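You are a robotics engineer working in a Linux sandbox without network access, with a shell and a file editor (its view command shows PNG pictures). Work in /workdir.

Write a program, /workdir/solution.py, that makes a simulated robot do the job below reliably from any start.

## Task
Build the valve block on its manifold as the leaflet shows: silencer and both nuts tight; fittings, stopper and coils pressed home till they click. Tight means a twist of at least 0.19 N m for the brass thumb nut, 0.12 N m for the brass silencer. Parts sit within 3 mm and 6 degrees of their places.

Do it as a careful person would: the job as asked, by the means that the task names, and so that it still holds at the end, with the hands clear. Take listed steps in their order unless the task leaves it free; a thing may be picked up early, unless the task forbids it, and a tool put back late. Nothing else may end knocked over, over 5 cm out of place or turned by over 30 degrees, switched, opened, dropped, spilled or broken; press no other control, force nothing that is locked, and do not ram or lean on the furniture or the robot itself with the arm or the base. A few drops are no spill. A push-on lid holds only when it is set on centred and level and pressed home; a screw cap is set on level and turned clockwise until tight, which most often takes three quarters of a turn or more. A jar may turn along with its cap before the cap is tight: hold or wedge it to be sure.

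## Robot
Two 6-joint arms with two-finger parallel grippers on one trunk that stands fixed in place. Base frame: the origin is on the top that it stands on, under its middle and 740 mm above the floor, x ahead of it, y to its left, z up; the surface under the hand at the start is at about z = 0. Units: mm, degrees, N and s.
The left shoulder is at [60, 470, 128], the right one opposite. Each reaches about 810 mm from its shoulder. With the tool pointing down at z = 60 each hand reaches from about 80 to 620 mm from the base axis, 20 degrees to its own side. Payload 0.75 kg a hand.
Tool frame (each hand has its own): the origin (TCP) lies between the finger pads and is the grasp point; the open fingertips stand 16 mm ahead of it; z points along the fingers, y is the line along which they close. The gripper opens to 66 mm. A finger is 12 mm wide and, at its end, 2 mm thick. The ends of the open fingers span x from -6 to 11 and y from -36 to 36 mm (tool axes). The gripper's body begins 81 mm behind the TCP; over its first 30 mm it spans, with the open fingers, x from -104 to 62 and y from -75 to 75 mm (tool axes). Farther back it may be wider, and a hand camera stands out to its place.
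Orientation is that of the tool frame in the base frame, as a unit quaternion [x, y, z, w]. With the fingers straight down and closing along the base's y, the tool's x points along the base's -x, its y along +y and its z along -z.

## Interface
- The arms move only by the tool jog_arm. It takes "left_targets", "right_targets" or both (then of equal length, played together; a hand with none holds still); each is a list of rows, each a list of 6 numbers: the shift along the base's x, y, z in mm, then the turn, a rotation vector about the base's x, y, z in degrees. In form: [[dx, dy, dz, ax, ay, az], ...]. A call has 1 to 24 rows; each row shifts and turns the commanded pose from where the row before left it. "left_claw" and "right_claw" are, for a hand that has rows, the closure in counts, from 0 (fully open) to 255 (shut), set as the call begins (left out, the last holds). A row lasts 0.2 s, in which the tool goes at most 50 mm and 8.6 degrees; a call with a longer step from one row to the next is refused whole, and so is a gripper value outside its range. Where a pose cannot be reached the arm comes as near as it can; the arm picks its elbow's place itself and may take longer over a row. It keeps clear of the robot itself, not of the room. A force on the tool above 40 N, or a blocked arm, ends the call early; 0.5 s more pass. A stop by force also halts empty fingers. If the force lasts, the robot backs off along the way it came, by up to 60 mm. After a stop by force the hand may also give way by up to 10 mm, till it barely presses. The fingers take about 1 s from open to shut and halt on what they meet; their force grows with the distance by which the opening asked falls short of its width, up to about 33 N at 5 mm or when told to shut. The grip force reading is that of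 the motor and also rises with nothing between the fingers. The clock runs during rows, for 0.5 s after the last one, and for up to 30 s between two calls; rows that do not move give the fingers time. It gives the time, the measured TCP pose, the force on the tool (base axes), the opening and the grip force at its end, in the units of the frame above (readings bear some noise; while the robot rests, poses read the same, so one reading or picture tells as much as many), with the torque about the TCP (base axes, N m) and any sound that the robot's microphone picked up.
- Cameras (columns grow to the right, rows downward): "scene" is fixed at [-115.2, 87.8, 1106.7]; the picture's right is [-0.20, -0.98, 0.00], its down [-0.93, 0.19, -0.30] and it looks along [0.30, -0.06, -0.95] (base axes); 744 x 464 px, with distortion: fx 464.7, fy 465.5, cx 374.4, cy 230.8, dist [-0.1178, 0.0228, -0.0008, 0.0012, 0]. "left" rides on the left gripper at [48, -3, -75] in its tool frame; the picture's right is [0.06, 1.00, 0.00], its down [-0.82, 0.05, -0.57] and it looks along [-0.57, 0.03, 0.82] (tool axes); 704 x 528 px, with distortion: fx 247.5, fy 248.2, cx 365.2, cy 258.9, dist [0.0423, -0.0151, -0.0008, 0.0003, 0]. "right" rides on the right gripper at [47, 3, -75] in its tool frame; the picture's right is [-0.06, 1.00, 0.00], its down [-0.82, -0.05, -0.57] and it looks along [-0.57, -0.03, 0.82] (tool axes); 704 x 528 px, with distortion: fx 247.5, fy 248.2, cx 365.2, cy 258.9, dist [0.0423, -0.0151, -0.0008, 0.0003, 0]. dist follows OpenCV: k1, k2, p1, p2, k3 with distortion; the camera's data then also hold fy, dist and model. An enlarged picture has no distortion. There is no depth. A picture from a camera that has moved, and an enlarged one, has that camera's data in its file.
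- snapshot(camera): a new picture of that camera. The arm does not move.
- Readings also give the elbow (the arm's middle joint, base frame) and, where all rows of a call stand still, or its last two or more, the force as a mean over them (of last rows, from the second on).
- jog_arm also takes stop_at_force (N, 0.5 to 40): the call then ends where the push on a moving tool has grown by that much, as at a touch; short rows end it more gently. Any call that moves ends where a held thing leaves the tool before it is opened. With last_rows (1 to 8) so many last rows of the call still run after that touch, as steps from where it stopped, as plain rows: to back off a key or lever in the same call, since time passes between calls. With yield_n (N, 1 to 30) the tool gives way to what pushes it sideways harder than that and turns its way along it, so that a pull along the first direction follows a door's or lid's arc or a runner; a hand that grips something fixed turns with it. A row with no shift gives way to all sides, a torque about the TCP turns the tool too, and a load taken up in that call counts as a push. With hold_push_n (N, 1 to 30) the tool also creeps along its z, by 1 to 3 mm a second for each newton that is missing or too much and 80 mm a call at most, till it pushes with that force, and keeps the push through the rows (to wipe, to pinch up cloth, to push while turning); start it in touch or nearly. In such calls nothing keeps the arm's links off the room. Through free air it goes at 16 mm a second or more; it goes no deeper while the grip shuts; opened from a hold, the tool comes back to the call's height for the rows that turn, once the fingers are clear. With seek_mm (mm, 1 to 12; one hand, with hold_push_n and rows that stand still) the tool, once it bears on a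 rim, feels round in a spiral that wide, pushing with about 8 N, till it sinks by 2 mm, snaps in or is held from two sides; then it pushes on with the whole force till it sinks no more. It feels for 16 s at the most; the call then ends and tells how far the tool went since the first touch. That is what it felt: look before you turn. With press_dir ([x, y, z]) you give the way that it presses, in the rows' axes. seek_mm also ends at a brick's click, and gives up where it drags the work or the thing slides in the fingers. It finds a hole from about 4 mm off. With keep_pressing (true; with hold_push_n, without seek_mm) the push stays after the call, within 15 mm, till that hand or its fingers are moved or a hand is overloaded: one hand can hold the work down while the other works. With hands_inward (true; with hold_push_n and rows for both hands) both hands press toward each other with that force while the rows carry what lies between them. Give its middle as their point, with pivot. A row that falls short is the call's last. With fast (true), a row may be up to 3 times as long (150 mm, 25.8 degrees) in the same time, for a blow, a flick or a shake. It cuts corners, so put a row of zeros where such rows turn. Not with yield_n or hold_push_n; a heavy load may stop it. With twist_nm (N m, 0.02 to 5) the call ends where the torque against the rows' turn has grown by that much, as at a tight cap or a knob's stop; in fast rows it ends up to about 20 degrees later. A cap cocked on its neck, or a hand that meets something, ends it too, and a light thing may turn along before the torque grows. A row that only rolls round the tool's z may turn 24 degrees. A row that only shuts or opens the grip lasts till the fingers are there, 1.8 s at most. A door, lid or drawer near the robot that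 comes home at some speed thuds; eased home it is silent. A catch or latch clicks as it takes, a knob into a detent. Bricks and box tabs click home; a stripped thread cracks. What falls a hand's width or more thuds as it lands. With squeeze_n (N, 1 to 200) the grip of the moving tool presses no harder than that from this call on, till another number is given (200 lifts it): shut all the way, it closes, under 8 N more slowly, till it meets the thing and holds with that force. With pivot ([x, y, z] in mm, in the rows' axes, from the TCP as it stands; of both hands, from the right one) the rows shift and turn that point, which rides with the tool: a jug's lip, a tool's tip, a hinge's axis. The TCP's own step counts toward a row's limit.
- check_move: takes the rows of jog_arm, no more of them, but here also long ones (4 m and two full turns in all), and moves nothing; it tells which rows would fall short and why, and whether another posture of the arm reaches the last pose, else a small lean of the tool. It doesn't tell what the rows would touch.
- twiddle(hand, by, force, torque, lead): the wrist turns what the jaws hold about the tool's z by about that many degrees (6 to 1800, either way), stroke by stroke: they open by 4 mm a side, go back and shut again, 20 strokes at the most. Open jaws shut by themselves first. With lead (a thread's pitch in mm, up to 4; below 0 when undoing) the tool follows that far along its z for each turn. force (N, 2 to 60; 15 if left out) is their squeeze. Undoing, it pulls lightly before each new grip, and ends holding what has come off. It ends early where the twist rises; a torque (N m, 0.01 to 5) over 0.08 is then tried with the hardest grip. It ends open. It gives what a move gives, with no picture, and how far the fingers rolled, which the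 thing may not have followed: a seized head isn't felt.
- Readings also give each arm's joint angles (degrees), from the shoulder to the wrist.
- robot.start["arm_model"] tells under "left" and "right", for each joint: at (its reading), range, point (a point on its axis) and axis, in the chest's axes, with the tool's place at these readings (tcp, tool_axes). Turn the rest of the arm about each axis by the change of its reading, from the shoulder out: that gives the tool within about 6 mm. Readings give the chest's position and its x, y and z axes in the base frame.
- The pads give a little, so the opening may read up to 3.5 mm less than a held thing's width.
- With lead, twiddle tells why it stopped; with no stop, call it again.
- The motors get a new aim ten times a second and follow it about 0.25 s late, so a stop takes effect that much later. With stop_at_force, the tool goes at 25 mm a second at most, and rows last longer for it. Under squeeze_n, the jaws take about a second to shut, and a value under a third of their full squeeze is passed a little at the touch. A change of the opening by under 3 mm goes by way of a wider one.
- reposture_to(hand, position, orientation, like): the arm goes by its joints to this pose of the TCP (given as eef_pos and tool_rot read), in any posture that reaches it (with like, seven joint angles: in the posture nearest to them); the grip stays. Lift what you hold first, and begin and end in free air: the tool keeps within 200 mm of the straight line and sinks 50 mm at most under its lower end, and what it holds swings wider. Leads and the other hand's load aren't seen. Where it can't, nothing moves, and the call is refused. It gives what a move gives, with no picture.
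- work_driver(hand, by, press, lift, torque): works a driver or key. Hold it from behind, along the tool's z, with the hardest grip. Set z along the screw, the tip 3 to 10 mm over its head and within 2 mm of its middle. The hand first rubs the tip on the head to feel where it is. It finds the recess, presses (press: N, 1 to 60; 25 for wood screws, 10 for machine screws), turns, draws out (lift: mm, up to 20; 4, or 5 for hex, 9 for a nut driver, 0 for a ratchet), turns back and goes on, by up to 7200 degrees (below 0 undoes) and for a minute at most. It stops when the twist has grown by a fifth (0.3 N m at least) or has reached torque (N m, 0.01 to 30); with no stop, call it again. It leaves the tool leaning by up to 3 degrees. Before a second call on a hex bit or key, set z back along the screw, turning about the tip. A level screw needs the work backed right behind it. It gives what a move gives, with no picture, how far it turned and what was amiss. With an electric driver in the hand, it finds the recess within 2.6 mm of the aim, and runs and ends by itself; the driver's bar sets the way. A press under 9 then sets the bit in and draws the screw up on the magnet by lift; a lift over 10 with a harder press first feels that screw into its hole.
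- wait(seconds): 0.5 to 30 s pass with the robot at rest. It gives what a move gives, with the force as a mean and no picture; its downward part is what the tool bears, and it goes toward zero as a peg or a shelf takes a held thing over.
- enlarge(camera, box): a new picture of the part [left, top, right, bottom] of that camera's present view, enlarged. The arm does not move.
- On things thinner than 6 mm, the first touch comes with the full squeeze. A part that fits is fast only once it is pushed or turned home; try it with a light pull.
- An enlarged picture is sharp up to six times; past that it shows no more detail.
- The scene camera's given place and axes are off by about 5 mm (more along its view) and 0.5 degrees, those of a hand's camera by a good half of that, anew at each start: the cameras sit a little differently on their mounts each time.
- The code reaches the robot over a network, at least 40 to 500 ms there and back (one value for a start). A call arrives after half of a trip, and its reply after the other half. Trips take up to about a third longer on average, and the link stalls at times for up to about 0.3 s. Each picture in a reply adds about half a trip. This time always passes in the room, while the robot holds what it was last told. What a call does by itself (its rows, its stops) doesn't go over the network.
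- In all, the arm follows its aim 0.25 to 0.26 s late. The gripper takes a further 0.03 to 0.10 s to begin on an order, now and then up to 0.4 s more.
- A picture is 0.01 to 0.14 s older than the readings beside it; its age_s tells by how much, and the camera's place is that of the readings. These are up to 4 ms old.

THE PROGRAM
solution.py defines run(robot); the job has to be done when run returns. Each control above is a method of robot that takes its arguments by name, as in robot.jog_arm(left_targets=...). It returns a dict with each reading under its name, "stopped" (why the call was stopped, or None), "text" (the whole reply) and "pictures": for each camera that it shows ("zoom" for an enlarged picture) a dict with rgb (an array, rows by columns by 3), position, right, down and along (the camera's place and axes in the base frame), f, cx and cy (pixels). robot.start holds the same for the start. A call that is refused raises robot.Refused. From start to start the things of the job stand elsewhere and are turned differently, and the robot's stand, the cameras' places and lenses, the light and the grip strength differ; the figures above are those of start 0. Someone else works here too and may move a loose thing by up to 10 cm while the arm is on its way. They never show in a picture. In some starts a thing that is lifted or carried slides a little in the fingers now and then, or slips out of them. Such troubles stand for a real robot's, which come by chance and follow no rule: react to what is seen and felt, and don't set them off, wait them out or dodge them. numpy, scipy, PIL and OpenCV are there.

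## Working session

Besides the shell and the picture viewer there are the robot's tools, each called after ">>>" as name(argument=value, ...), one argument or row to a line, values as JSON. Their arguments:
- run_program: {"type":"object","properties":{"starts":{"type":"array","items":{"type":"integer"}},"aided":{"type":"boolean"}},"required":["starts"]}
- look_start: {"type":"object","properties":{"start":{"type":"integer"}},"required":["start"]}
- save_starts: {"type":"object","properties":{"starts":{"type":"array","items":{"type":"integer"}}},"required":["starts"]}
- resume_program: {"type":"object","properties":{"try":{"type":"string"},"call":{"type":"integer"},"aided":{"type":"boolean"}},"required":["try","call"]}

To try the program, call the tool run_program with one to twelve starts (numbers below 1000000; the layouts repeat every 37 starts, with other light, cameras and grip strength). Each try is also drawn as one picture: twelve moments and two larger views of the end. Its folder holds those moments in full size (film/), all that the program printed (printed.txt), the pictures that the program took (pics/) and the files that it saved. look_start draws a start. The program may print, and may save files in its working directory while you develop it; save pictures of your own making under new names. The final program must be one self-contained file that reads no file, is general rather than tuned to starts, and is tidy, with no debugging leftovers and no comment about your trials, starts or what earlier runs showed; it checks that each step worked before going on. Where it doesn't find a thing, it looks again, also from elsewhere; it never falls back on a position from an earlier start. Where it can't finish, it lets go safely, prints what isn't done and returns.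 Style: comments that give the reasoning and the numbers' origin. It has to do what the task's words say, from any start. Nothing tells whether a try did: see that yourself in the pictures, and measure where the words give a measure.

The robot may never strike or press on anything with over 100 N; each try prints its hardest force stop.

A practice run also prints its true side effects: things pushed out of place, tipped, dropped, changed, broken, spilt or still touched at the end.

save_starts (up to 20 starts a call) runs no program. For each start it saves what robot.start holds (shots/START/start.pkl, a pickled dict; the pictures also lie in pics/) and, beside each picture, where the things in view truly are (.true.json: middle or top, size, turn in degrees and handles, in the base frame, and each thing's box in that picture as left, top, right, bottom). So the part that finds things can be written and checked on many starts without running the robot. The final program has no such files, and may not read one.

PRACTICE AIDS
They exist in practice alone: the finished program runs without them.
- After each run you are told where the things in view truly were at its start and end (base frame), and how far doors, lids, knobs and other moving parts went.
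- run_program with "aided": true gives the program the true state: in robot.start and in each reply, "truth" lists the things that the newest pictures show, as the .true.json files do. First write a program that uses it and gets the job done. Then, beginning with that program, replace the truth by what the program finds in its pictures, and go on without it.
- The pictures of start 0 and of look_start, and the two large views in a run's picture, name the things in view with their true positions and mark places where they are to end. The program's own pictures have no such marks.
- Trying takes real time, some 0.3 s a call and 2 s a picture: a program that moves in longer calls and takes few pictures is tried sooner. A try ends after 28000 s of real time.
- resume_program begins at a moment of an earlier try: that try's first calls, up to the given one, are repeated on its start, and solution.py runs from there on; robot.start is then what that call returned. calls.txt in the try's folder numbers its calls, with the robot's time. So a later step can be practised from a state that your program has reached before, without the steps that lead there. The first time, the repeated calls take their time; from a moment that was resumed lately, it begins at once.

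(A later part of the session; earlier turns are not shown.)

```bash
cd /workdir; cat src/a_geometry.py src/c_shapes.py
```

```text
import collections
import functools
import itertools

import cv2
import numpy as np
from scipy.ndimage import maximum_filter1d
from scipy.optimize import least_squares
from scipy.spatial import ConvexHull, cKDTree

# ----------------------------------------------------------------------------------------------
# Geometry. Lengths are mm, angles degrees; a pose is a 4x4 matrix.
# ----------------------------------------------------------------------------------------------

RAD = np.pi / 180
EX, EY, EZ = np.eye(3)
DOWN = np.diag([-1.0, 1.0, -1.0])  # the tool pointing straight down, closing along the base's y


class Trouble(Exception):
    """A step did not work; the message says what was seen or felt."""


class Dropped(Trouble):
    """The fingers have shut on nothing."""


class Changed(Trouble):
    """Things are not where the plan took them to be."""


def vec(*values):
    return np.array(values, float)


def norm(v):
    return float(np.linalg.norm(v))


def unit(v):
    return v / np.maximum(np.linalg.norm(v, axis=-1, keepdims=True), 1e-9)


def rot(rotvec):
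    return cv2.Rodrigues(np.asarray(rotvec, float) * RAD)[0]


def turn_of(R):
    return cv2.Rodrigues(np.ascontiguousarray(R[:3, :3]))[0].ravel() / RAD


def quat_matrix(q):
    x, y, z, w = unit(np.asarray(q, float))
    K = np.array([[0, -z, y], [z, 0, -x], [-y, x, 0]])
    return np.eye(3) + 2 * w * K + 2 * K @ K


def pose(p=(0, 0, 0), R=None):
    T = np.eye(4)
    T[:3, 3] = p
    if R is not None:
        T[:3, :3] = R
    return T


def inv(T):
    return pose(-T[:3, :3].T @ T[:3, 3], T[:3, :3].T)


def carry(T, points):
    return np.asarray(points, float) @ T[:3, :3].T + T[:3, 3]


def shifted(T, shift):
    return pose(T[:3, 3] + shift, T[:3, :3])


def altered(T, change):
    """T after a shift and a turn about its own origin, both given along its own axes."""
    return T @ pose(change[:3], rot(change[3:]))


def change_between(A, B):
    """The change for which altered(A, change) is B."""
    D = inv(A) @ B
    return np.r_[D[:3, 3], turn_of(D)]


def step_between(A, B):
    """The shift and turn from A to B along the outer frame's axes, as in a row of jog_arm."""
    return np.r_[B[:3, 3] - A[:3, 3], turn_of(B[:3, :3] @ A[:3, :3].T)]


def angle_between(a, b):
    return float(np.arccos(np.clip(unit(a) @ unit(b), -1, 1)) / RAD)


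def tilt_of(T):
    return angle_between(T[:3, 2], EZ)


def swing(a, b):
    """The smallest rotation that takes direction a to direction b."""
    return rot(unit(np.cross(a, b)) * angle_between(a, b))


def heading(v):
    return float(np.arctan2(v[1], v[0]) / RAD)


def wrap(angle):
    return (angle + 180) % 360 - 180


def around(point, radius):
    """The corners of a flat box about a point."""
    return point + np.array(list(itertools.product((-1, 1), (-1, 1), (-0.3, 0.3)))) * radius


# ----------------------------------------------------------------------------------------------
# Shapes, as unions of convex solids. Sizes were measured in enlarged pictures.
# ----------------------------------------------------------------------------------------------

def ring(radius, z, count, x=0.0, y=0.0):
    a = (np.arange(count) + 0.5) * 2 * np.pi / count
    return np.c_[x + radius * np.cos(a), y + radius * np.sin(a), np.full(count, float(z))]


def ring_edge(radius, z, spacing, x=0.0, y=0.0):
    """Points of a level circle, and its direction at each."""
    points = ring(radius, z, max(10, int(2 * np.pi * radius / spacing)), x, y)
    return points, np.cross(EZ, unit(points - (x, y, z)))


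def straight_edge(a, b, spacing):
    count = max(2, int(norm(b - a) / spacing))
    return a + (b - a) * (np.arange(count)[:, None] + 0.5) / count, np.tile(unit(b - a), (count, 1))


class Solid:
    """A convex solid, kept as its corners and its faces' planes."""

    def __init__(self, corners, colour=None):
        self.corners, self.colour = np.array(corners, float), colour
        self.planes = np.unique(ConvexHull(self.corners).equations.round(5), axis=0)
        self.middle, self.low, self.high = self.corners.mean(0), self.corners.min(0), self.corners.max(0)
        self.radius = np.linalg.norm(self.corners - self.middle, axis=1).max()

    def distance(self, points):
        """How far points lie outside (exact before a face, too small before an edge)."""
        return (points @ self.planes[:, :3].T + self.planes[:, 3]).max(-1)

    def hides(self, points, eye, grow):
        """Whether the solid, grown by so much, lies between each point and the eye."""
        start = points @ self.planes[:, :3].T + self.planes[:, 3] - grow
        rate = self.planes[:, :3] @ eye + self.planes[:, 3] - grow - start
        cut = -start / np.where(abs(rate) < 1e-9, 1e-9, rate)
        enter = np.where(rate < 0, cut, 0).max(1, initial=0)
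        leave = np.where(rate >= 0, cut, 1).min(1, initial=1)
        return enter < leave

    def edges(self, eye, spacing):
        return []


class Box(Solid):
    def __init__(self, x, y, z, colour=None):
        super().__init__(list(itertools.product(x, y, z)), colour)
        self.ends = np.array([x, y, z], float)

    def edges(self, eye, spacing):
        facing = np.c_[eye < self.ends[:, 0], eye > self.ends[:, 1]]
        found = []
        for along, i, j in itertools.product(range(3), (0, 1), (0, 1)):
            first, second = (along + 1) % 3, (along + 2) % 3
            if facing[first, i] or facing[second, j]:
                ends = np.zeros((2, 3))
                ends[:, along], ends[:, first], ends[:, second] = self.ends[along], self.ends[first, i], self.ends[second, j]
                found.append(straight_edge(*ends, spacing))
        return found

    def surface(self, spacing):
        grid = np.stack(np.meshgrid(*[np.linspace(a, b, int((b - a) / spacing) + 2) for a, b in self.ends]), -1)
        grid = grid.reshape(-1, 3)
        return grid[self.distance(grid) > -1e-6]


class Round(Solid):
    """An upright cylinder or cone."""

    def __init__(self, radius, z, colour=None, top_radius=None, x=0.0, y=0.0):
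        self.radii, self.z, self.at = (radius, top_radius or radius), z, (x, y)
        super().__init__(np.vstack([ring(r, h, 20, x, y) for r, h in zip(self.radii, z)]), colour)

    def edges(self, eye, spacing):
        found = [ring_edge(r, h, spacing, *self.at) for r, h in zip(self.radii, self.z)]
        # The sides' outline lies where a plane through the eye touches the cone.
        away = eye[:2] - self.at
        widening = (self.radii[1] - self.radii[0]) / (self.z[1] - self.z[0])
        share = (self.radii[0] + widening * (eye[2] - self.z[0])) / max(norm(away), 1e-6)
        for sign in (-1, 1) if abs(share) < 0.9 else ():
            a = heading(away) * RAD + sign * np.arccos(share)
            ends = [vec(self.at[0] + r * np.cos(a), self.at[1] + r * np.sin(a), h) for r, h in zip(self.radii, self.z)]
            found.append(straight_edge(*ends, spacing))
        return found

    def surface(self, spacing):
        count = int((self.z[1] - self.z[0]) / spacing) + 2
        rings = [ring_edge(r, h, spacing, *self.at)[0]
                 for r, h in zip(np.linspace(*self.radii, count), np.linspace(*self.z, count))]
        return np.vstack(rings + [[[*self.at, h] for h in self.z]])


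class Shape:
    """Solids and the circles (x, y, z, radius) that show on them. Upright, it stands on z = 0."""

    def __init__(self, solids, circles=(), spacing=4.0):
        self.solids, self.circles = solids, circles
        self.corners = np.vstack([s.corners for s in solids])
        self.middle = (self.corners.min(0) + self.corners.max(0)) / 2
        self.radius = np.linalg.norm(self.corners - self.middle, axis=1).max()
        self.height = self.corners[:, 2].max()
        self.skin = np.vstack([s.surface(spacing) for s in solids])
        self.colours = sorted({s.colour for s in solids} - {None})

    def bottom(self, T):
        return carry(T, self.corners)[:, 2].min()

    def top(self):
        """The height of the face over its origin."""
        return max(solid.high[2] for solid in self.solids if solid.distance(EZ * solid.middle[2]) < 0)

    def resting(self, R):
        """The pose, turned by R, that rests on z = 0 with its middle over the origin."""
        return pose((*-(R @ self.middle)[:2], -(self.corners @ R[2]).min()), R)

    def edges(self, eye, spacing):
        """Points and directions of the edges that an eye sees, all in the shape's own frame."""
        found = [edge for solid in self.solids for edge in solid.edges(eye, spacing)]
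        found += [ring_edge(r, z, spacing * 0.7, x, y) for x, y, z, r in self.circles]
        points, directions = (np.vstack(part) for part in zip(*found))
        seen = ~np.any([solid.hides(points, eye, -0.2) for solid in self.solids], 0)
        return points[seen], directions[seen]


# The manifold's frame has its origin on the top face, in the middle of the rows of ports.
DECK = 26.0  # height of that face over the table
STATIONS = (63.0, 21.0, -21.0, -63.0)  # y of the four valves, from the left
FRONT = -48.0  # x of the holes for silencer, fittings and stopper
EXHAUST = 102.0  # y of the silencer's hole
POSTS = ((-12.0, 100.0), (-12.0, -100.0))
STEM = 16.0  # x of a valve's stem
MANIFOLD_FACE = Shape([Box((-66, 36), (-118, 118), (-DECK, 0))],
                      [(x, y, 0, 3.25) for x in (-9, 0, 9) for y in STATIONS]
                      + [(FRONT, y, 0, 4.05) for y in STATIONS] + [(FRONT, EXHAUST, 0, 5.1)], 6.0)
MANIFOLD_TOP = Box((-62, 32), (-114, 114), (-0.1, 0))
MANIFOLD_PINS = Shape([Round(2.5, (0, 15), x=x, y=y) for x in (-20, 20) for y in STATIONS]
                      + [Round(r, z, x=x, y=y) for x, y in POSTS for r, z in ((7, (0, 36)), (2.9, (36, 59.5)))], spacing=3.0)
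MANIFOLD_TABS = [Box((-27, -3), y, (-DECK, 8 - DECK)) for y in ((118, 138), (-138, -118))]
MANIFOLD = Shape(MANIFOLD_FACE.solids + MANIFOLD_PINS.solids + MANIFOLD_TABS, MANIFOLD_FACE.circles, 3.0)
MANIFOLD_MARKS = Shape(MANIFOLD_FACE.solids + MANIFOLD_PINS.solids, MANIFOLD_FACE.circles)
MAST_FOOT = Shape([Round(60, (0, 95))], spacing=8.0)
MAST = Shape([Round(45, (0, 80)), Round(30, (80, 900))], spacing=12.0)
MAST_POSE = pose((0, 0, 95), rot(EY * -19))
ARM_BASE = Shape([Round(106, (0, 12)), Round(80, (12, 160))], spacing=8.0)
# The leaflet is an A3 sheet on a stand that leans back by 30 degrees; its frame is on the table.
LEAFLET = Shape([Box((-1, 0), (-210, 210), (0, 297))], spacing=100.0)
LEAFLET_LEAN = pose((0, 0, 7), rot(EY * 30))
STAND = Shape([Box((-8, 12), (-219, 219), (-6, 307))], spacing=10.0)
STAND_FOOT = Shape([Box((0, 175), (-219, 219), (0, 12))], spacing=12.0)


class Kind:
    """A kind of part.

    grips lists how fingers can take it: the heading of the closing axis, the width across that,
    the spots that the pads may lie on, and the lowest height for the fingertips.
    turns are the turns about its upright axis that leave it the same; tumbles are the other ways
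    in which it can come to rest, as turns from upright.
    """

    def __init__(self, name, shape, grips, turns, tumbles=()):
        self.name, self.shape, self.grips, self.turns = name, shape, grips, turns
        self.round = len(turns) > 2
        self.spins = np.array([pose(R=rot(EZ * turn)) for turn in turns])
        self.rests = [shape.resting(rot(turn)) for turn in [(0, 0, 0), *tumbles]]


def valve(name, colour):
    # It is 56 by 22 by 28, but the body's edges are rounded and so show 0.2 mm further in.
    solids = [Box((-27.9, 27.9), (-10.9, 10.9), (0, 10)), Box((-27.8, 27.8), (-10.8, 10.8), (10, 27.8), colour)]
    stem = [Round(4.5, (27.8, 44.5), x=STEM), Round(4.5, (44.5, 46), None, 3.2, STEM)] * (colour != "white")
    grips = [(0, 22, [(x, 0, 21) for x in (0, -12, 12)], 12), (90, 56, [(0, 0, 21)], 12)]
    tumbles = [(90, 0, 0), (0, 90, 0)] + ([(-90, 0, 0), (0, -90, 0), (0, 203, 0)] if stem else [(180, 0, 0)])
    return Kind(name, Shape(solids + stem, [(x, 0, 0, 3.1) for x in (-20, 20)]), grips, (0,) if stem else (0, 180), tumbles)


def turned_part(name, solids, circles, width, height, lowest, lying=90):
    return Kind(name, Shape(solids, circles, 3.0), [(0, width, [(0, 0, height)], lowest)], range(0, 360, 15),
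                [(0, lying, 0), (0, 180, 0)])


SILENCER = turned_part("silencer", [Round(4.9, (0, 8), "brass"), Round(11.8, (8, 22), "brass"),
                                    Round(10, (22, 42), "bronze", 8), Round(8, (42, 44), "bronze", 6)], (), 23.6, 17, 11, 100)
FITTING = turned_part("fitting", [Round(3.9, (0, 10)), Round(7.5, (10, 16)), Round(7.5, (16, 32), "blue")],
                      [(0, 0, 32, 2.9)], 15, 23, 17)
STOPPER = turned_part("stopper", [Round(3.9, (0, 10), "red"), Round(7.5, (10, 26), "red"), Round(7.5, (26, 28), "red", 5.7)],
                      (), 15, 18, 11.5)
NUT = turned_part("thumb nut", [Round(7, (0, 6), "brass"), Round(13, (6, 18), "brass")], [(0, 0, 18, 3.3)], 26, 13, 7)
COIL = turned_part("coil", [Round(11, (0, 23.7), "black"), Round(4, (23.7, 25.3), "red")], (), 22, 12, 4)
SEAL = Kind("seal", Shape([Box((-27.9, 27.9), (-10.9, 10.9), (0, 8), "orange")], [(x, 0, 8, 3.1) for x in (-20, -9, 0, 9, 20)]),
            [(0, 22, [(x, 0, 5.5) for x in (0, -10, 10, -18, 18)], 1.5), (90, 56, [(0, 0, 5.5)], 1.5)], (0, 180), [(90, 0, 0)])
STRAP = Kind("strap", Shape([Box((-9, 9), (-114, 114), (0, 10), "dark")], [(0, y, 10, 3.4) for y in (-100, 100)]),
             [(90, 18, [(0, y, 7) for y in (0, -20, 20, -42, 42)], 2)], (0, 180), [(0, 90, 0)])
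RACK = Kind("rack", Shape([Box((-18, 18), (-94, 94), (0, 16), "dark")], [(0, y, 16, 4.2) for y in range(-76, 77, 38)]), [], (0, 180))
BLOCK = valve("blanking block", "white")
VALVES = [valve(colour + " valve", colour) for colour in ("blue", "green", "yellow")] + [BLOCK]


def finger(side):
    """A finger's hull at zero opening: x from, x to, inner and outer y, for four heights z."""
    levels = ((TIP, -5, 7, 0, 2), (0, -11, 13, 1.3, 8.5), (-45, -31, 30, 5, 27), (-73, -33, 27, 6, 28))
    return Solid([(x, side * y, z) for z, x0, x1, y0, y1 in levels for x in (x0, x1) for y in (y0, y1)])


FINGERS = {side: finger(side) for side in (-1, 1)}
# The rest of the hand, with 5 mm to spare all round.
HAND_BODY = (Box((-45, 36), (-82, 82), (-107, -67)),  # the rail of the fingers
             Box((25, 68), (-17, 17), (-99, -66)),  # the hand's camera
             Box((-122, -35), (-37, 37), (-145, -86)),  # the bracket opposite
             Box((-47, 45), (-45, 45), (-235, -100)))  # the wrist
LINK = Round(50, (-40, 340))  # generous for the upper arm and the forearm


def fingers_at(T, opening):
    return [(FINGERS[side], T @ pose((0, side * opening / 2, 0))) for side in FINGERS]
```

```bash
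cd /workdir; cat src/d_vision.py
```

```text
# ----------------------------------------------------------------------------------------------
# Pictures, and fitting a known shape to the edges in one
# ----------------------------------------------------------------------------------------------

class View:
    """A picture with its lens and the best guess T at its camera's true pose."""

    def __init__(self, picture, T=None):
        self.rgb = picture["rgb"]
        self.size = np.array(self.rgb.shape[1::-1])
        self.focal = vec(picture["f"], picture.get("fy", picture["f"]))
        self.centre = vec(picture["cx"], picture["cy"])
        self.dist = np.array(picture.get("dist", np.zeros(5)), float)
        self.T = camera_pose(picture) if T is None else T
        self.blockers = []  # (solid, pose) of what rides in front of the camera

    def smooth(self):
        return cv2.GaussianBlur(self.rgb.astype(np.float32), (0, 0), 0.7)

    def project(self, points):
        local = carry(inv(self.T), points)
        depth = np.maximum(local[..., 2], 1.0)
        x, y = local[..., 0] / depth, local[..., 1] / depth
        k1, k2, p1, p2, k3 = self.dist
        r2 = np.minimum(x * x + y * y, 3.5)  # past the picture's corners the polynomial turns back
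        gain = 1 + r2 * (k1 + r2 * (k2 + r2 * k3))
        bent = np.stack([x * gain + 2 * p1 * x * y + p2 * (r2 + 2 * x * x),
                         y * gain + p1 * (r2 + 2 * y * y) + 2 * p2 * x * y], -1)
        return bent * self.focal + self.centre

    def rays(self, pixels):
        flat = (np.asarray(pixels, float).reshape(-1, 1, 2) - self.centre) / self.focal
        flat = cv2.undistortPointsIter(flat, np.eye(3), self.dist, None, None, (3, 20, 1e-7))[:, 0]
        return np.c_[flat, np.ones(len(flat))] @ self.T[:3, :3].T

    def on_level(self, pixels, z):
        rays = self.rays(pixels)
        return self.T[:3, 3] + rays * (z - self.T[2, 3]) / np.minimum(rays[:, 2:], -1e-3)

    def scale_at(self, point):
        """Pixels to the millimetre."""
        return self.focal[0] / max(carry(inv(self.T), point)[2], 1.0)

    def inside(self, pixels, border=0):
        return ((pixels >= border) & (pixels <= self.size - 1 - border)).all(-1)

    def lookup(self, image, points):
        """An image's values where these points show; zero for those outside it."""
        pixels = self.project(points)
        spots = np.clip(np.rint(pixels), 0, self.size - 1).astype(int)
        return image[spots[..., 1], spots[..., 0]] * self.inside(pixels)

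    def hidden(self, points, blockers, grow):
        covered = np.zeros(len(points), bool)
        for solid, T in blockers:
            back = inv(T)
            covered |= solid.hides(carry(back, points), carry(back, self.T[:3, 3]), grow)
        return covered

    def cover(self, bodies, grow=0.0):
        """The pixels that these (solid, pose) pairs fill, each grown by so many millimetres."""
        mask = np.zeros(self.size[::-1], np.uint8)
        for solid, T in bodies:
            polygon = self.silhouette(solid, T)
            if polygon is not None:
                cv2.fillPoly(mask, [np.rint(polygon * 16).astype(np.int32)], 1, cv2.LINE_8, 4)
                width = int(2 * grow * self.scale_at(carry(T, solid.middle)))
                if width:
                    cv2.polylines(mask, [np.rint(polygon).astype(np.int32)], True, 1, min(width, 60))
        return mask > 0

    def silhouette(self, solid, T):
        """A solid's outline in pixels, with its sides bent as the lens bends them."""
        local = carry(inv(self.T) @ T, solid.corners)
        ahead, behind = local[local[:, 2] > 5], local[local[:, 2] <= 5]
        if not len(ahead):
            return None
        if len(behind):
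            share = (ahead[:, None, 2:] - 5) / (ahead[:, None, 2:] - behind[None, :, 2:])
            ahead = np.vstack([ahead, (ahead[:, None] + share * (behind[None] - ahead[:, None])).reshape(-1, 3)])
        hull = cv2.convexHull((ahead[:, :2] / ahead[:, 2:]).astype(np.float32))[:, 0]
        if self.dist.any():
            shares = np.linspace(0, 1, int(np.clip(8 * np.ptp(hull), 1, 24)), endpoint=False)[:, None]
            hull = (hull[:, None] + (np.roll(hull, -1, 0) - hull)[:, None] * shares).reshape(-1, 2)
        return np.clip(self.project(carry(self.T, np.c_[hull, np.ones(len(hull))] * 100)), -30000, 30000)

    def sample(self, pixels):
        pixels = pixels.astype(np.float32)
        return cv2.remap(self.smooth, pixels[..., 0], pixels[..., 1], cv2.INTER_LINEAR, borderMode=cv2.BORDER_REPLICATE)

    def contrast(self, pixels, normals, offsets):
        """The change of colour per pixel along each normal, at the given even offsets."""
        step = offsets[1] - offsets[0]
        wide = np.r_[offsets[0] - step, offsets, offsets[-1] + step]
        spots = pixels[:, None] + normals[:, None] * wide[:, None]
        along = normals[:, None, ::-1] * (-1.5, 1.5)  # a mean along the edge quiets the grain
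        colours = (self.sample(spots - along) + self.sample(spots) + self.sample(spots + along)) / 3
        return np.linalg.norm(colours[:, 2:] - colours[:, :-2], axis=-1) / (2 * step)


class Fit:
    """The pose at which a shape's edges lie best on a picture's.

    spread gives how far the guess may be off, along and about the axes of the frame pivot, which
    rides with the shape. A random search picks the right edges; least squares then polish.
    T is the result, support the share of the visible edges found, and sharpness the inverse
    covariance that the picture alone gives, in the pivot's frame.
    """

    def __init__(self, view, shape, guess, spread, blockers=(), pivot=None, grow=0.7):
        self.view, self.shape, self.grow = view, shape, grow
        self.blockers = list(view.blockers) + list(blockers)
        self.pivot = pose(shape.middle) if pivot is None else pivot
        self.guess, self.spread = guess, np.maximum(np.array(spread, float), 1e-4)
        self.spacing = max(5 / view.scale_at(carry(guess, shape.middle)), shape.radius / 45)
        self.T, self.support, self.count, self.sharpness = guess, 0.0, 0, np.zeros((6, 6))
        change = np.zeros(6)
        if len(self.outline(change)[0]) < 15:
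            return
        change = self.search(self.search(change, self.spread), self.spread / 4)
        for window in (3.0, 2.0, 1.5, 1.5):
            change = self.polish(change, window)
        self.change, self.T = change, self.placed(change)

    def placed(self, change):
        return altered(self.guess @ self.pivot, change) @ inv(self.pivot)

    def outline(self, change):
        """Pixels and normals of the visible edges, and how they move along those with the pose."""
        view, T = self.view, self.placed(change)
        points, directions = self.shape.edges(carry(inv(T), view.T[:3, 3]), self.spacing)
        world = carry(T, points)
        keep = view.inside(view.project(world), 4) & ~view.hidden(world, self.blockers, self.grow)
        points, directions, pixels = points[keep], directions[keep], view.project(world[keep])
        normals = unit(view.project(carry(T, points + 0.05 * directions)) - pixels)[:, ::-1] * (1, -1)
        slopes = [((view.project(carry(self.placed(change + 0.01 * e), points)) - pixels) * normals).sum(1) / 0.01
                  for e in np.eye(6)]
        return pixels, normals, np.transpose(slopes)

    def search(self, change, spread):
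        pixels, normals, slopes = self.outline(change)
        if len(pixels) < 15:
            return change
        swings = np.linalg.norm(slopes * spread, axis=1)
        reach = int(np.clip(2.8 * swings.max(), 4, 90))
        strength = np.tanh(self.view.contrast(pixels, normals, np.arange(-reach, reach + 1.0)) / 9)
        rows, random = np.arange(len(pixels)), np.random.default_rng(0)
        best, width = np.zeros((1, 6)), 1.2
        for _ in range(7):  # the fittest poses breed, in ever smaller steps
            blur = 1 + 2 * int(np.median(swings) * width / 6)
            table = cv2.blur(maximum_filter1d(strength, blur, axis=1), (max(3, blur), 1))
            trials = best[random.integers(len(best), size=700)] + random.normal(size=(700, 6)) * spread * width
            trials[:len(best)] = best
            columns = np.clip(np.rint(trials @ slopes.T).astype(int) + reach, 0, 2 * reach)
            score = table[rows, columns].mean(1) - 0.004 * (((change + trials) / self.spread) ** 2).sum(1)
            best, width = trials[np.argsort(-score)[:12]], width * 0.55
        return change + best[0]

    def polish(self, change, window):
        pixels, normals, slopes = self.outline(change)
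        self.count = len(pixels)
        if self.count < 15:
            return change
        offsets = np.arange(-window - 1, window + 1.01, 0.5)
        strength = self.view.contrast(pixels, normals, offsets)
        rows, peak = np.arange(self.count), 2 + strength[:, 2:-2].argmax(1)
        before, top, after = (strength[rows, peak + k] for k in (-2, 0, 2))
        found = (top > 3.0) & (top >= np.maximum(before, after))
        miss = offsets[peak] + np.clip(0.5 * (before - after) / np.minimum(before - 2 * top + after, -1e-3), -0.5, 0.5)
        step, trust = np.zeros(6), found * np.tanh(top / 12)
        for _ in range(4):
            weight = trust / (1 + ((miss - slopes @ step) / (window / 3)) ** 2)
            self.sharpness = slopes.T @ (slopes * weight[:, None])  # as if each point were good to 1 px
            step = np.linalg.solve(self.sharpness + np.diag(self.spread ** -2),
                                   slopes.T @ (weight * miss) - change / self.spread ** 2)
        self.good = found & (abs(miss - slopes @ step) < 1.0)
        self.support, self.pixels = self.good.mean(), pixels
        return change + step


def fit_near_or_far(view, shape, guesses, near, far, **options):
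    """The best fit within the spread near of a guess, unless one within the spread far is clearly better."""
    close = max((Fit(view, shape, guess, near, **options) for guess in guesses), key=lambda fit: fit.support)
    wide = Fit(view, shape, close.guess, far, **options)
    return wide if wide.support > max(close.support + 0.12, 0.6) else close


def facing(view, T, point):
    """A frame at a point of the body at T (in the body's axes), its z along the line of sight."""
    sight = unit(point - carry(inv(T), view.T[:3, 3]))
    return pose(point, swing(-EZ, sight) @ DOWN)


class TopView:
    """A picture redrawn as a map of the level z; seen tells which cells the picture covers."""

    def __init__(self, view, z, xs, ys, cell):
        self.corner, self.cell, self.z = vec(xs[0], ys[0]), cell, z
        x, y = np.meshgrid(np.arange(*xs, cell), np.arange(*ys, cell), indexing="ij")
        points = np.stack([x, y, np.full(x.shape, z)], -1)
        self.grey = view.sample(view.project(points)).mean(-1)
        self.seen = view.lookup(~view.cover(view.blockers, 3.0), points)

    def matches(self, draw, size, yaws, scales):
        """(likeness, pose) of the best place for each turn of a pattern, the best first.

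        draw(paint) lays the pattern down by calls of paint(polygon, brightness).
        """
        def relief(image, weight):
            around = cv2.GaussianBlur(image * weight, (0, 0), 8) / (cv2.GaussianBlur(weight, (0, 0), 8) + 1e-4)
            return cv2.GaussianBlur(np.tanh((image - around) / 25) * weight, (0, 0), 1.2)

        half, found = int(size / 2 / self.cell), []
        image = np.pad(relief(self.grey, self.seen.astype(np.float32)), half)
        for yaw, scale in itertools.product(yaws, scales):
            canvas = np.zeros((2 * half + 1,) * 2, np.uint8) + 128

            def paint(polygon, brightness):
                spots = (polygon @ rot(EZ * yaw).T)[:, 1::-1] * scale / self.cell + half
                cv2.fillConvexPoly(canvas, np.rint(spots * 16).astype(np.int32), 128 + brightness, cv2.LINE_AA, 4)

            draw(paint)
            pattern = relief(canvas.astype(np.float32), np.ones(canvas.shape, np.float32))
            likeness = cv2.matchTemplate(image, pattern, cv2.TM_CCORR) / (pattern ** 2).sum()
            at = np.unravel_index(likeness.argmax(), likeness.shape)
            found.append((likeness.max(), pose((*(self.corner + vec(*at) * self.cell), self.z), rot(EZ * yaw))))
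        return sorted(found, key=lambda match: -match[0])


def find_manifold(view):
    """The best fit of the manifold in a picture whose camera's pose may be degrees off."""
    def draw(paint):
        paint(MANIFOLD_FACE.solids[0].corners[[1, 3, 7, 5]], 25)
        for x, y, _, radius in MANIFOLD_FACE.circles:
            paint(ring(radius, 0, 10, x, y), -70 if x > FRONT else -10)

    matches = TopView(view, DECK, (100, 620), (-330, 330), 2.0).matches(draw, 300, range(-32, 33, 4), (0.95, 1.0, 1.05))
    fits = [Fit(view, MANIFOLD_FACE, T, (3, 3, 14, 3.5, 3.5, 2.5), [(s, T) for s in MANIFOLD_PINS.solids],
                facing(view, T, vec(-15, 0, 0)), 2.0) for _, T in matches[:4]]
    return max(fits, key=lambda fit: fit.support * min(fit.count, 150))


def paper_ends(view, T):
    """The share of a leaflet's visible rim at which it is brighter 4 mm inside than 4 mm outside."""
    points, directions = LEAFLET.edges(vec(-500, 0, 150), 8.0)
    inward = np.cross(directions, EX)
    inward *= np.sign(((LEAFLET.middle - points) * inward).sum(1))[:, None]
    seen = view.inside(view.project(carry(T, points)), 4) & ~view.hidden(carry(T, points), view.blockers, 2.0)
    inner, outer = (view.lookup(view.smooth.mean(-1), carry(T, points + inward * way)) for way in (4, -4))
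    return (inner > 1.04 * outer)[seen].sum() / max(seen.sum(), 40)
```

```bash
cd /workdir; cat src/e_cell.py
```

```text
# ----------------------------------------------------------------------------------------------
# The work cell: what stands where, and how a hand gets about and looks
# ----------------------------------------------------------------------------------------------

class Thing:
    def __init__(self, name, shape, T):
        self.name, self.shape, self.T = name, shape, T

    def middle(self):
        return carry(self.T, self.shape.middle)


class Part(Thing):
    """A loose part, until it has a seat."""

    def __init__(self, kind, T):
        super().__init__(kind.name, kind.shape, T)
        self.kind, self.seat = kind, None
        self.seen = None  # its pose in the last close look at it in its seat


def bodies_of(things):
    return [(solid, thing.T) for thing in things for solid in thing.shape.solids]


def lowest_of(bodies):
    return min(carry(T, solid.corners)[:, 2].min() for solid, T in bodies)


class Room:
    """The things to keep clear of, as a cloud of points on their skins; only those over the height above."""

    def __init__(self, things, above):
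        self.clouds = [carry(thing.T, thing.shape.skin) for thing in things]
        self.clouds = [cloud[cloud[:, 2] > above] for cloud in self.clouds]
        self.clouds = [cloud for cloud in self.clouds if len(cloud)]
        self.low, self.high = (np.array([end(cloud, 0) for cloud in self.clouds]) for end in (np.min, np.max))

    def clearance(self, T, opening, load=(), cap=30.0, floor=0.0):
        """The least gap, up to cap, round a hand at T and its load of (solid, pose in the tool).

        Fingers and load are measured against a table of the height floor.
        """
        low = fingers_at(T, opening) + [(solid, T @ place) for solid, place in load]
        high = [(box, T) for box in HAND_BODY]
        gap = min(cap, lowest_of(low) - floor, lowest_of(high))
        for solid, at in low + high:
            corners = carry(at, solid.corners)
            low, high = corners.min(0) - max(gap, 0), corners.max(0) + max(gap, 0)
            for k in np.flatnonzero(((self.high > low) & (self.low < high)).all(1)):
                points = self.clouds[k]
                for axis in (2, 1, 0):
                    points = points[(points[:, axis] > low[axis]) & (points[:, axis] < high[axis])]
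                gap = solid.distance(carry(inv(at), points)).min(initial=gap)
        return gap


class Cell:
    def __init__(self, robot):
        self.robot = robot
        self.arms = [Arm(robot, hand) for hand in ("left", "right")]
        self.things = [Thing("mast", MAST, MAST_POSE), Thing("mast's foot", MAST_FOOT, np.eye(4))]
        self.things += [Thing("arm base", ARM_BASE, pose((*arm.chain.shoulder[:2], 0))) for arm in self.arms]
        self.manifold = None
        self.sightings = []

    def room(self, part, T=None):
        """The room round a part. Given its pose, what it stands on is left out: fingertips may come close to that."""
        return Room([thing for thing in self.things if thing is not part], -1.0 if T is None else part.shape.bottom(T) + 2)

    # Getting about

    def raised(self, arm, q, lift, pull):
        """q with the wrist so much higher and nearer to the shoulder, and the tool turned alike."""
        T, points, _ = arm.chain.forward(q)
        wrist = points[4] - arm.chain.shoulder
        height = wrist[2] + lift
        longest = arm.chain.upper + arm.chain.fore - 8
        radius = min(max(norm(wrist[:2]) - pull, min(norm(wrist[:2]), 260)), np.sqrt(max(longest ** 2 - height ** 2, 1)))
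        found = arm.chain.solve(shifted(T, np.r_[unit(wrist[:2]) * radius, height] - wrist))
        return found if arm.margin(found) > 0 else q

    def route(self, arm, goal):
        """A path to the joint readings goal: the lowest of a few that keeps clear of everything."""
        room, load = self.room(arm.held), arm.load(np.eye(4))

        def gap(q):  # a part that has been moved may stand anywhere, and the tallest is 46 mm high
            return room.clearance(arm.true_pose(q), arm.opening, load, floor=35.0)

        ends = [(arm.true_pose(q)[:3, 3], gap(q)) for q in (arm.q, goal)]

        def spare(q):  # the gap asked for grows with the distance from a tight start or goal
            here = arm.true_pose(q)[:3, 3]
            return gap(q) - min(25, *[min(0.8 * end, end) - 1 + 0.15 * norm(here - point) for point, end in ends])

        best = (-np.inf, None)
        for lift, pull in ((0, 0), (40, 0), (80, 0), (0, 60), (50, 80), (130, 40), (100, 160), (160, 260)):
            stops = [arm.q, self.raised(arm, arm.q, lift, pull), self.raised(arm, goal, lift, pull), goal]
            worst = min(spare(q) for a, b in zip(stops, stops[1:]) for q in arm.sweep(a, b, 20))
            if worst > best[0]:
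                best = (worst, stops)
            if worst >= 0:
                break
        if best[0] < -10:
            raise Trouble("no free way was found for the %s hand" % arm.hand)
        return [q for a, b in zip(best[1], best[1][1:]) for q in arm.sweep(a, b)]

    def other(self, arm):
        return self.arms[arm is self.arms[0]]

    def in_the_way(self, arm):
        """Whether the other hand is near the middle of the table."""
        return self.other(arm).true_pose()[1, 3] * arm.side > -330

    def travel(self, arm, goal):
        if self.in_the_way(arm):
            self.park(self.other(arm))
        self.go(arm, goal)

    def go(self, arm, goal):
        if np.isnan(goal).any():
            raise Trouble("the %s arm is too short" % arm.hand)
        for _ in range(2):
            if arm.follow(self.route(arm, goal)):
                return
        raise Trouble("the %s arm was stopped on its way: %s" % (arm.hand, arm.why))

    def park(self, arm):
        self.go(arm, arm.joints_for(pose(arm.chain.shoulder * (1, 1, 0) + (260, 0, 230), DOWN)))

    # Looking

    def lens(self, arm, q, opening):
        """A view with no picture: what the hand's camera would take in at the readings q."""
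        view = View(self.robot.start["pictures"][arm.hand], arm.true_pose(q) @ arm.mount)
        view.blockers = fingers_at(arm.true_pose(q), opening)
        return view

    def note(self, *values):  # note
        pass  # note
  # note
    def look(self, arm, points=None, zoom=6.0):
        """A picture from the hand's camera; given points, the part of it that holds them."""
        box = None
        if points is not None:
            lens = self.lens(arm, arm.q, arm.opening)
            pixels = np.clip(lens.project(points), 0, lens.size)
            size = lens.size * np.clip((np.ptp(pixels, axis=0) / lens.size).max(), 1 / zoom, 1)
            corner = np.clip((pixels.min(0) + pixels.max(0) - size) / 2, 0, lens.size - size)
            if size[0] < 0.8 * lens.size[0]:
                box = [int(v) for v in np.r_[corner, corner + size]]
        if box:
            picture = self.robot.enlarge(camera=arm.hand, box=box)["pictures"]["zoom"]
        else:
            picture = self.robot.snapshot(camera=arm.hand)["pictures"][arm.hand]
        arm.read_camera(picture)
        view = View(picture, arm.true_pose() @ arm.mount)
        view.blockers = fingers_at(arm.true_pose(), arm.opening)
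        return view

    def viewpoint(self, arm, target, distance, roll=0.0, lean=0.0, side=0.0):
        """Joint readings that show target just over the fingertips, or None.

        The hand is rolled from its arm's plane, and leans outward and sideways by about as much as
        asked: more outward where the arm is too short.
        """
        room, load = self.room(arm.held), arm.load(np.eye(4))
        outward = rot(EZ * heading(target - arm.chain.shoulder))
        sight = unit(vec(-0.15, 0, 1))
        for more, far in sorted(itertools.product((0, -10, 10, 20, 30, 40, 50), (0, 40, 80, 140)), key=lambda c: abs(c[0]) * 3 + c[1]):
            R = outward @ rot((side, -min(lean + more, 55), 0)) @ rot(EZ * roll) @ DOWN
            T = pose(target - R @ (sight * (distance + far) + arm.mount[:3, 3]), R)
            q = arm.joints_for(T)
            if arm.margin(q) > 5 and room.clearance(T, arm.opening, load) >= 28:
                return q
        return None

    # Calibration

    def find_manifold(self, arm):
        """Look for the manifold from high up, from one place after another."""
        first = [self.manifold.middle()] if self.manifold else []
        for target in first + [vec(x, y * arm.side, DECK) for x, y in ((300, 0), (300, 130), (220, -100), (400, -100), (180, 100), (420, 120))]:
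            goal = self.viewpoint(arm, target, 380, roll=-heading(target - arm.chain.shoulder))
            if goal is not None:
                self.travel(arm, goal)
                fit = find_manifold(self.look(arm))
                if fit.support > 0.7 and fit.count > 200:
                    return fit
        raise Trouble("the manifold was not found")

    def calibrate(self):
        """Find the joints' offsets, the cameras' mounts, the manifold and the leaflet."""
        wall = Thing("the room behind the manifold", Shape([Box((140, 300), (-300, 300), (-DECK, 300))], spacing=15.0), None)
        overviews = []
        for arm in self.arms:
            fit = self.find_manifold(arm)
            overviews.append((arm, arm.q, fit.view))
            if not self.manifold:
                self.manifold = Thing("manifold", MANIFOLD, pose((*fit.T[:2, 3], DECK), rot(EZ * heading(fit.T[:3, 0]))))
                self.things += [self.manifold, wall]
            self.note_sighting(arm, fit)
            # Distance, roll, lean and side lean vary as widely as the job's own poses will.
            for distance, roll, lean, side in ((270, -10, 0, 0), (240, 100, 0, 0), (240, 50, 10, 22), (230, 0, 40, 0),
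                                               (380, -30, 45, 0), (250, -70, 10, -20), (230, 40, -10, 0)):
                wall.T = self.manifold.T
                goal = self.viewpoint(arm, carry(wall.T, (-15, 35 * arm.side, 0)), distance, roll * arm.side, lean, side * arm.side)
                if goal is not None:
                    self.travel(arm, goal)
                    self.sight_manifold(arm, self.look(arm, carry(wall.T, MANIFOLD_FACE.corners * 1.25)), 7.0)
            if sum(seen[0] is arm for seen in self.sightings) < 4:
                raise Trouble("the %s camera saw the manifold too seldom to be trusted" % arm.hand)
        self.find_leaflet(overviews, wall)

    def sight_manifold(self, arm, view, play):
        M = self.manifold.T
        fit = Fit(view, MANIFOLD_FACE, M, (play, play, play, 2, 2, 2), [(s, M) for s in MANIFOLD_PINS.solids],
                  facing(view, M, vec(-15, 0, 0)), 2.0)
        if fit.support > 0.65 and fit.count > 120:
            self.note_sighting(arm, fit)

    def find_leaflet(self, overviews, wall):
        """Put the leaflet's stand in the place of the wall that stood in for it, if it is found."""
        M = shifted(self.manifold.T, -EZ * DECK)
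        for further in [None] + [(arm, y) for y in (0, 150, -150) for arm in self.arms]:
            if further:
                arm, y = further
                goal = self.viewpoint(arm, carry(M, (100, y, 0)), 400, 40 * arm.side, 20)
                if goal is None:
                    continue
                self.travel(arm, goal)
                view = self.look(arm)
                overviews = [(arm, arm.q, view)]
            for arm, q, view in overviews:
                view.T, view.blockers = arm.true_pose(q) @ arm.mount, fingers_at(arm.true_pose(q), OPEN)
            views, foot = [view for _, _, view in overviews], inv(LEAFLET_LEAN)
            fits = [Fit(view, LEAFLET, M @ pose((x, y, 0)) @ LEAFLET_LEAN, (12, 12, 1, 0.2, 0.4, 3.5), pivot=foot)
                    for view in views for x in (170, 205, 240) for y in range(-105, 106, 30)]
            # The lines printed on it can pass for its rim in one view, but the paper must end at the rim.
            fit = max(fits, key=lambda fit: fit.support + np.mean([paper_ends(view, fit.T) for view in views]))
            self.note("leaflet", fit.support, fit.count, [round(paper_ends(view, fit.T), 2) for view in views], fit.T)
            if fit.support > 0.75 and fit.count > 70:
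                self.things.remove(wall)
                self.things += [Thing("leaflet", STAND, fit.T), Thing("leaflet's foot", STAND_FOOT, fit.T @ inv(LEAFLET_LEAN))]
                return

    def note_sighting(self, arm, fit):
        """Add a view of the manifold, and fit everything to all views so far."""
        spread = np.linalg.inv(fit.sharpness + 1e-6 * np.eye(6)) + np.diag(vec(0.2, 0.2, 0.3, 0.06, 0.06, 0.05) ** 2)
        weight = np.linalg.inv(np.linalg.cholesky(spread))
        self.sightings.append((arm, arm.q, inv(fit.view.T) @ fit.T @ fit.pivot, fit.pivot, weight))
        # Per arm: six offsets, and the mount's error as the task gives it; then the manifold's place.
        doubt = np.r_[np.tile(vec(2, 2, 2, 2.5, 2.5, 2.5, 3, 3, 3, 0.3, 0.3, 0.3), 2), 50, 50, 0.3, 10]

        def misfit(x):
            M = self.manifold.T @ pose(x[24:27], rot(EZ * x[27]))
            M[2, 3] = DECK + x[26]
            rows = []
            for who, q, seen, pivot, root in self.sightings:
                own = x[12 * self.arms.index(who):]
                camera = who.true_pose(q, own[:6]) @ altered(who.given_mount, own[6:12])
                miss = root @ change_between(camera @ seen, M @ pivot)
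                rows.append(miss / (1 + miss @ miss / 40) ** 0.25)  # a bad view counts for less
            return np.r_[np.ravel(rows), x / doubt]

        guess = np.r_[np.ravel([np.r_[a.offset, change_between(a.given_mount, a.mount)] for a in self.arms]), np.zeros(4)]
        x = least_squares(misfit, guess, x_scale=doubt, method="lm", ftol=1e-3).x
        for who, own in zip(self.arms, x[:24].reshape(2, 12)):
            who.offset, who.mount = own[:6], altered(who.given_mount, own[6:])
        self.manifold.T = self.manifold.T @ pose((x[24], x[25], 0), rot(EZ * x[27]))
```

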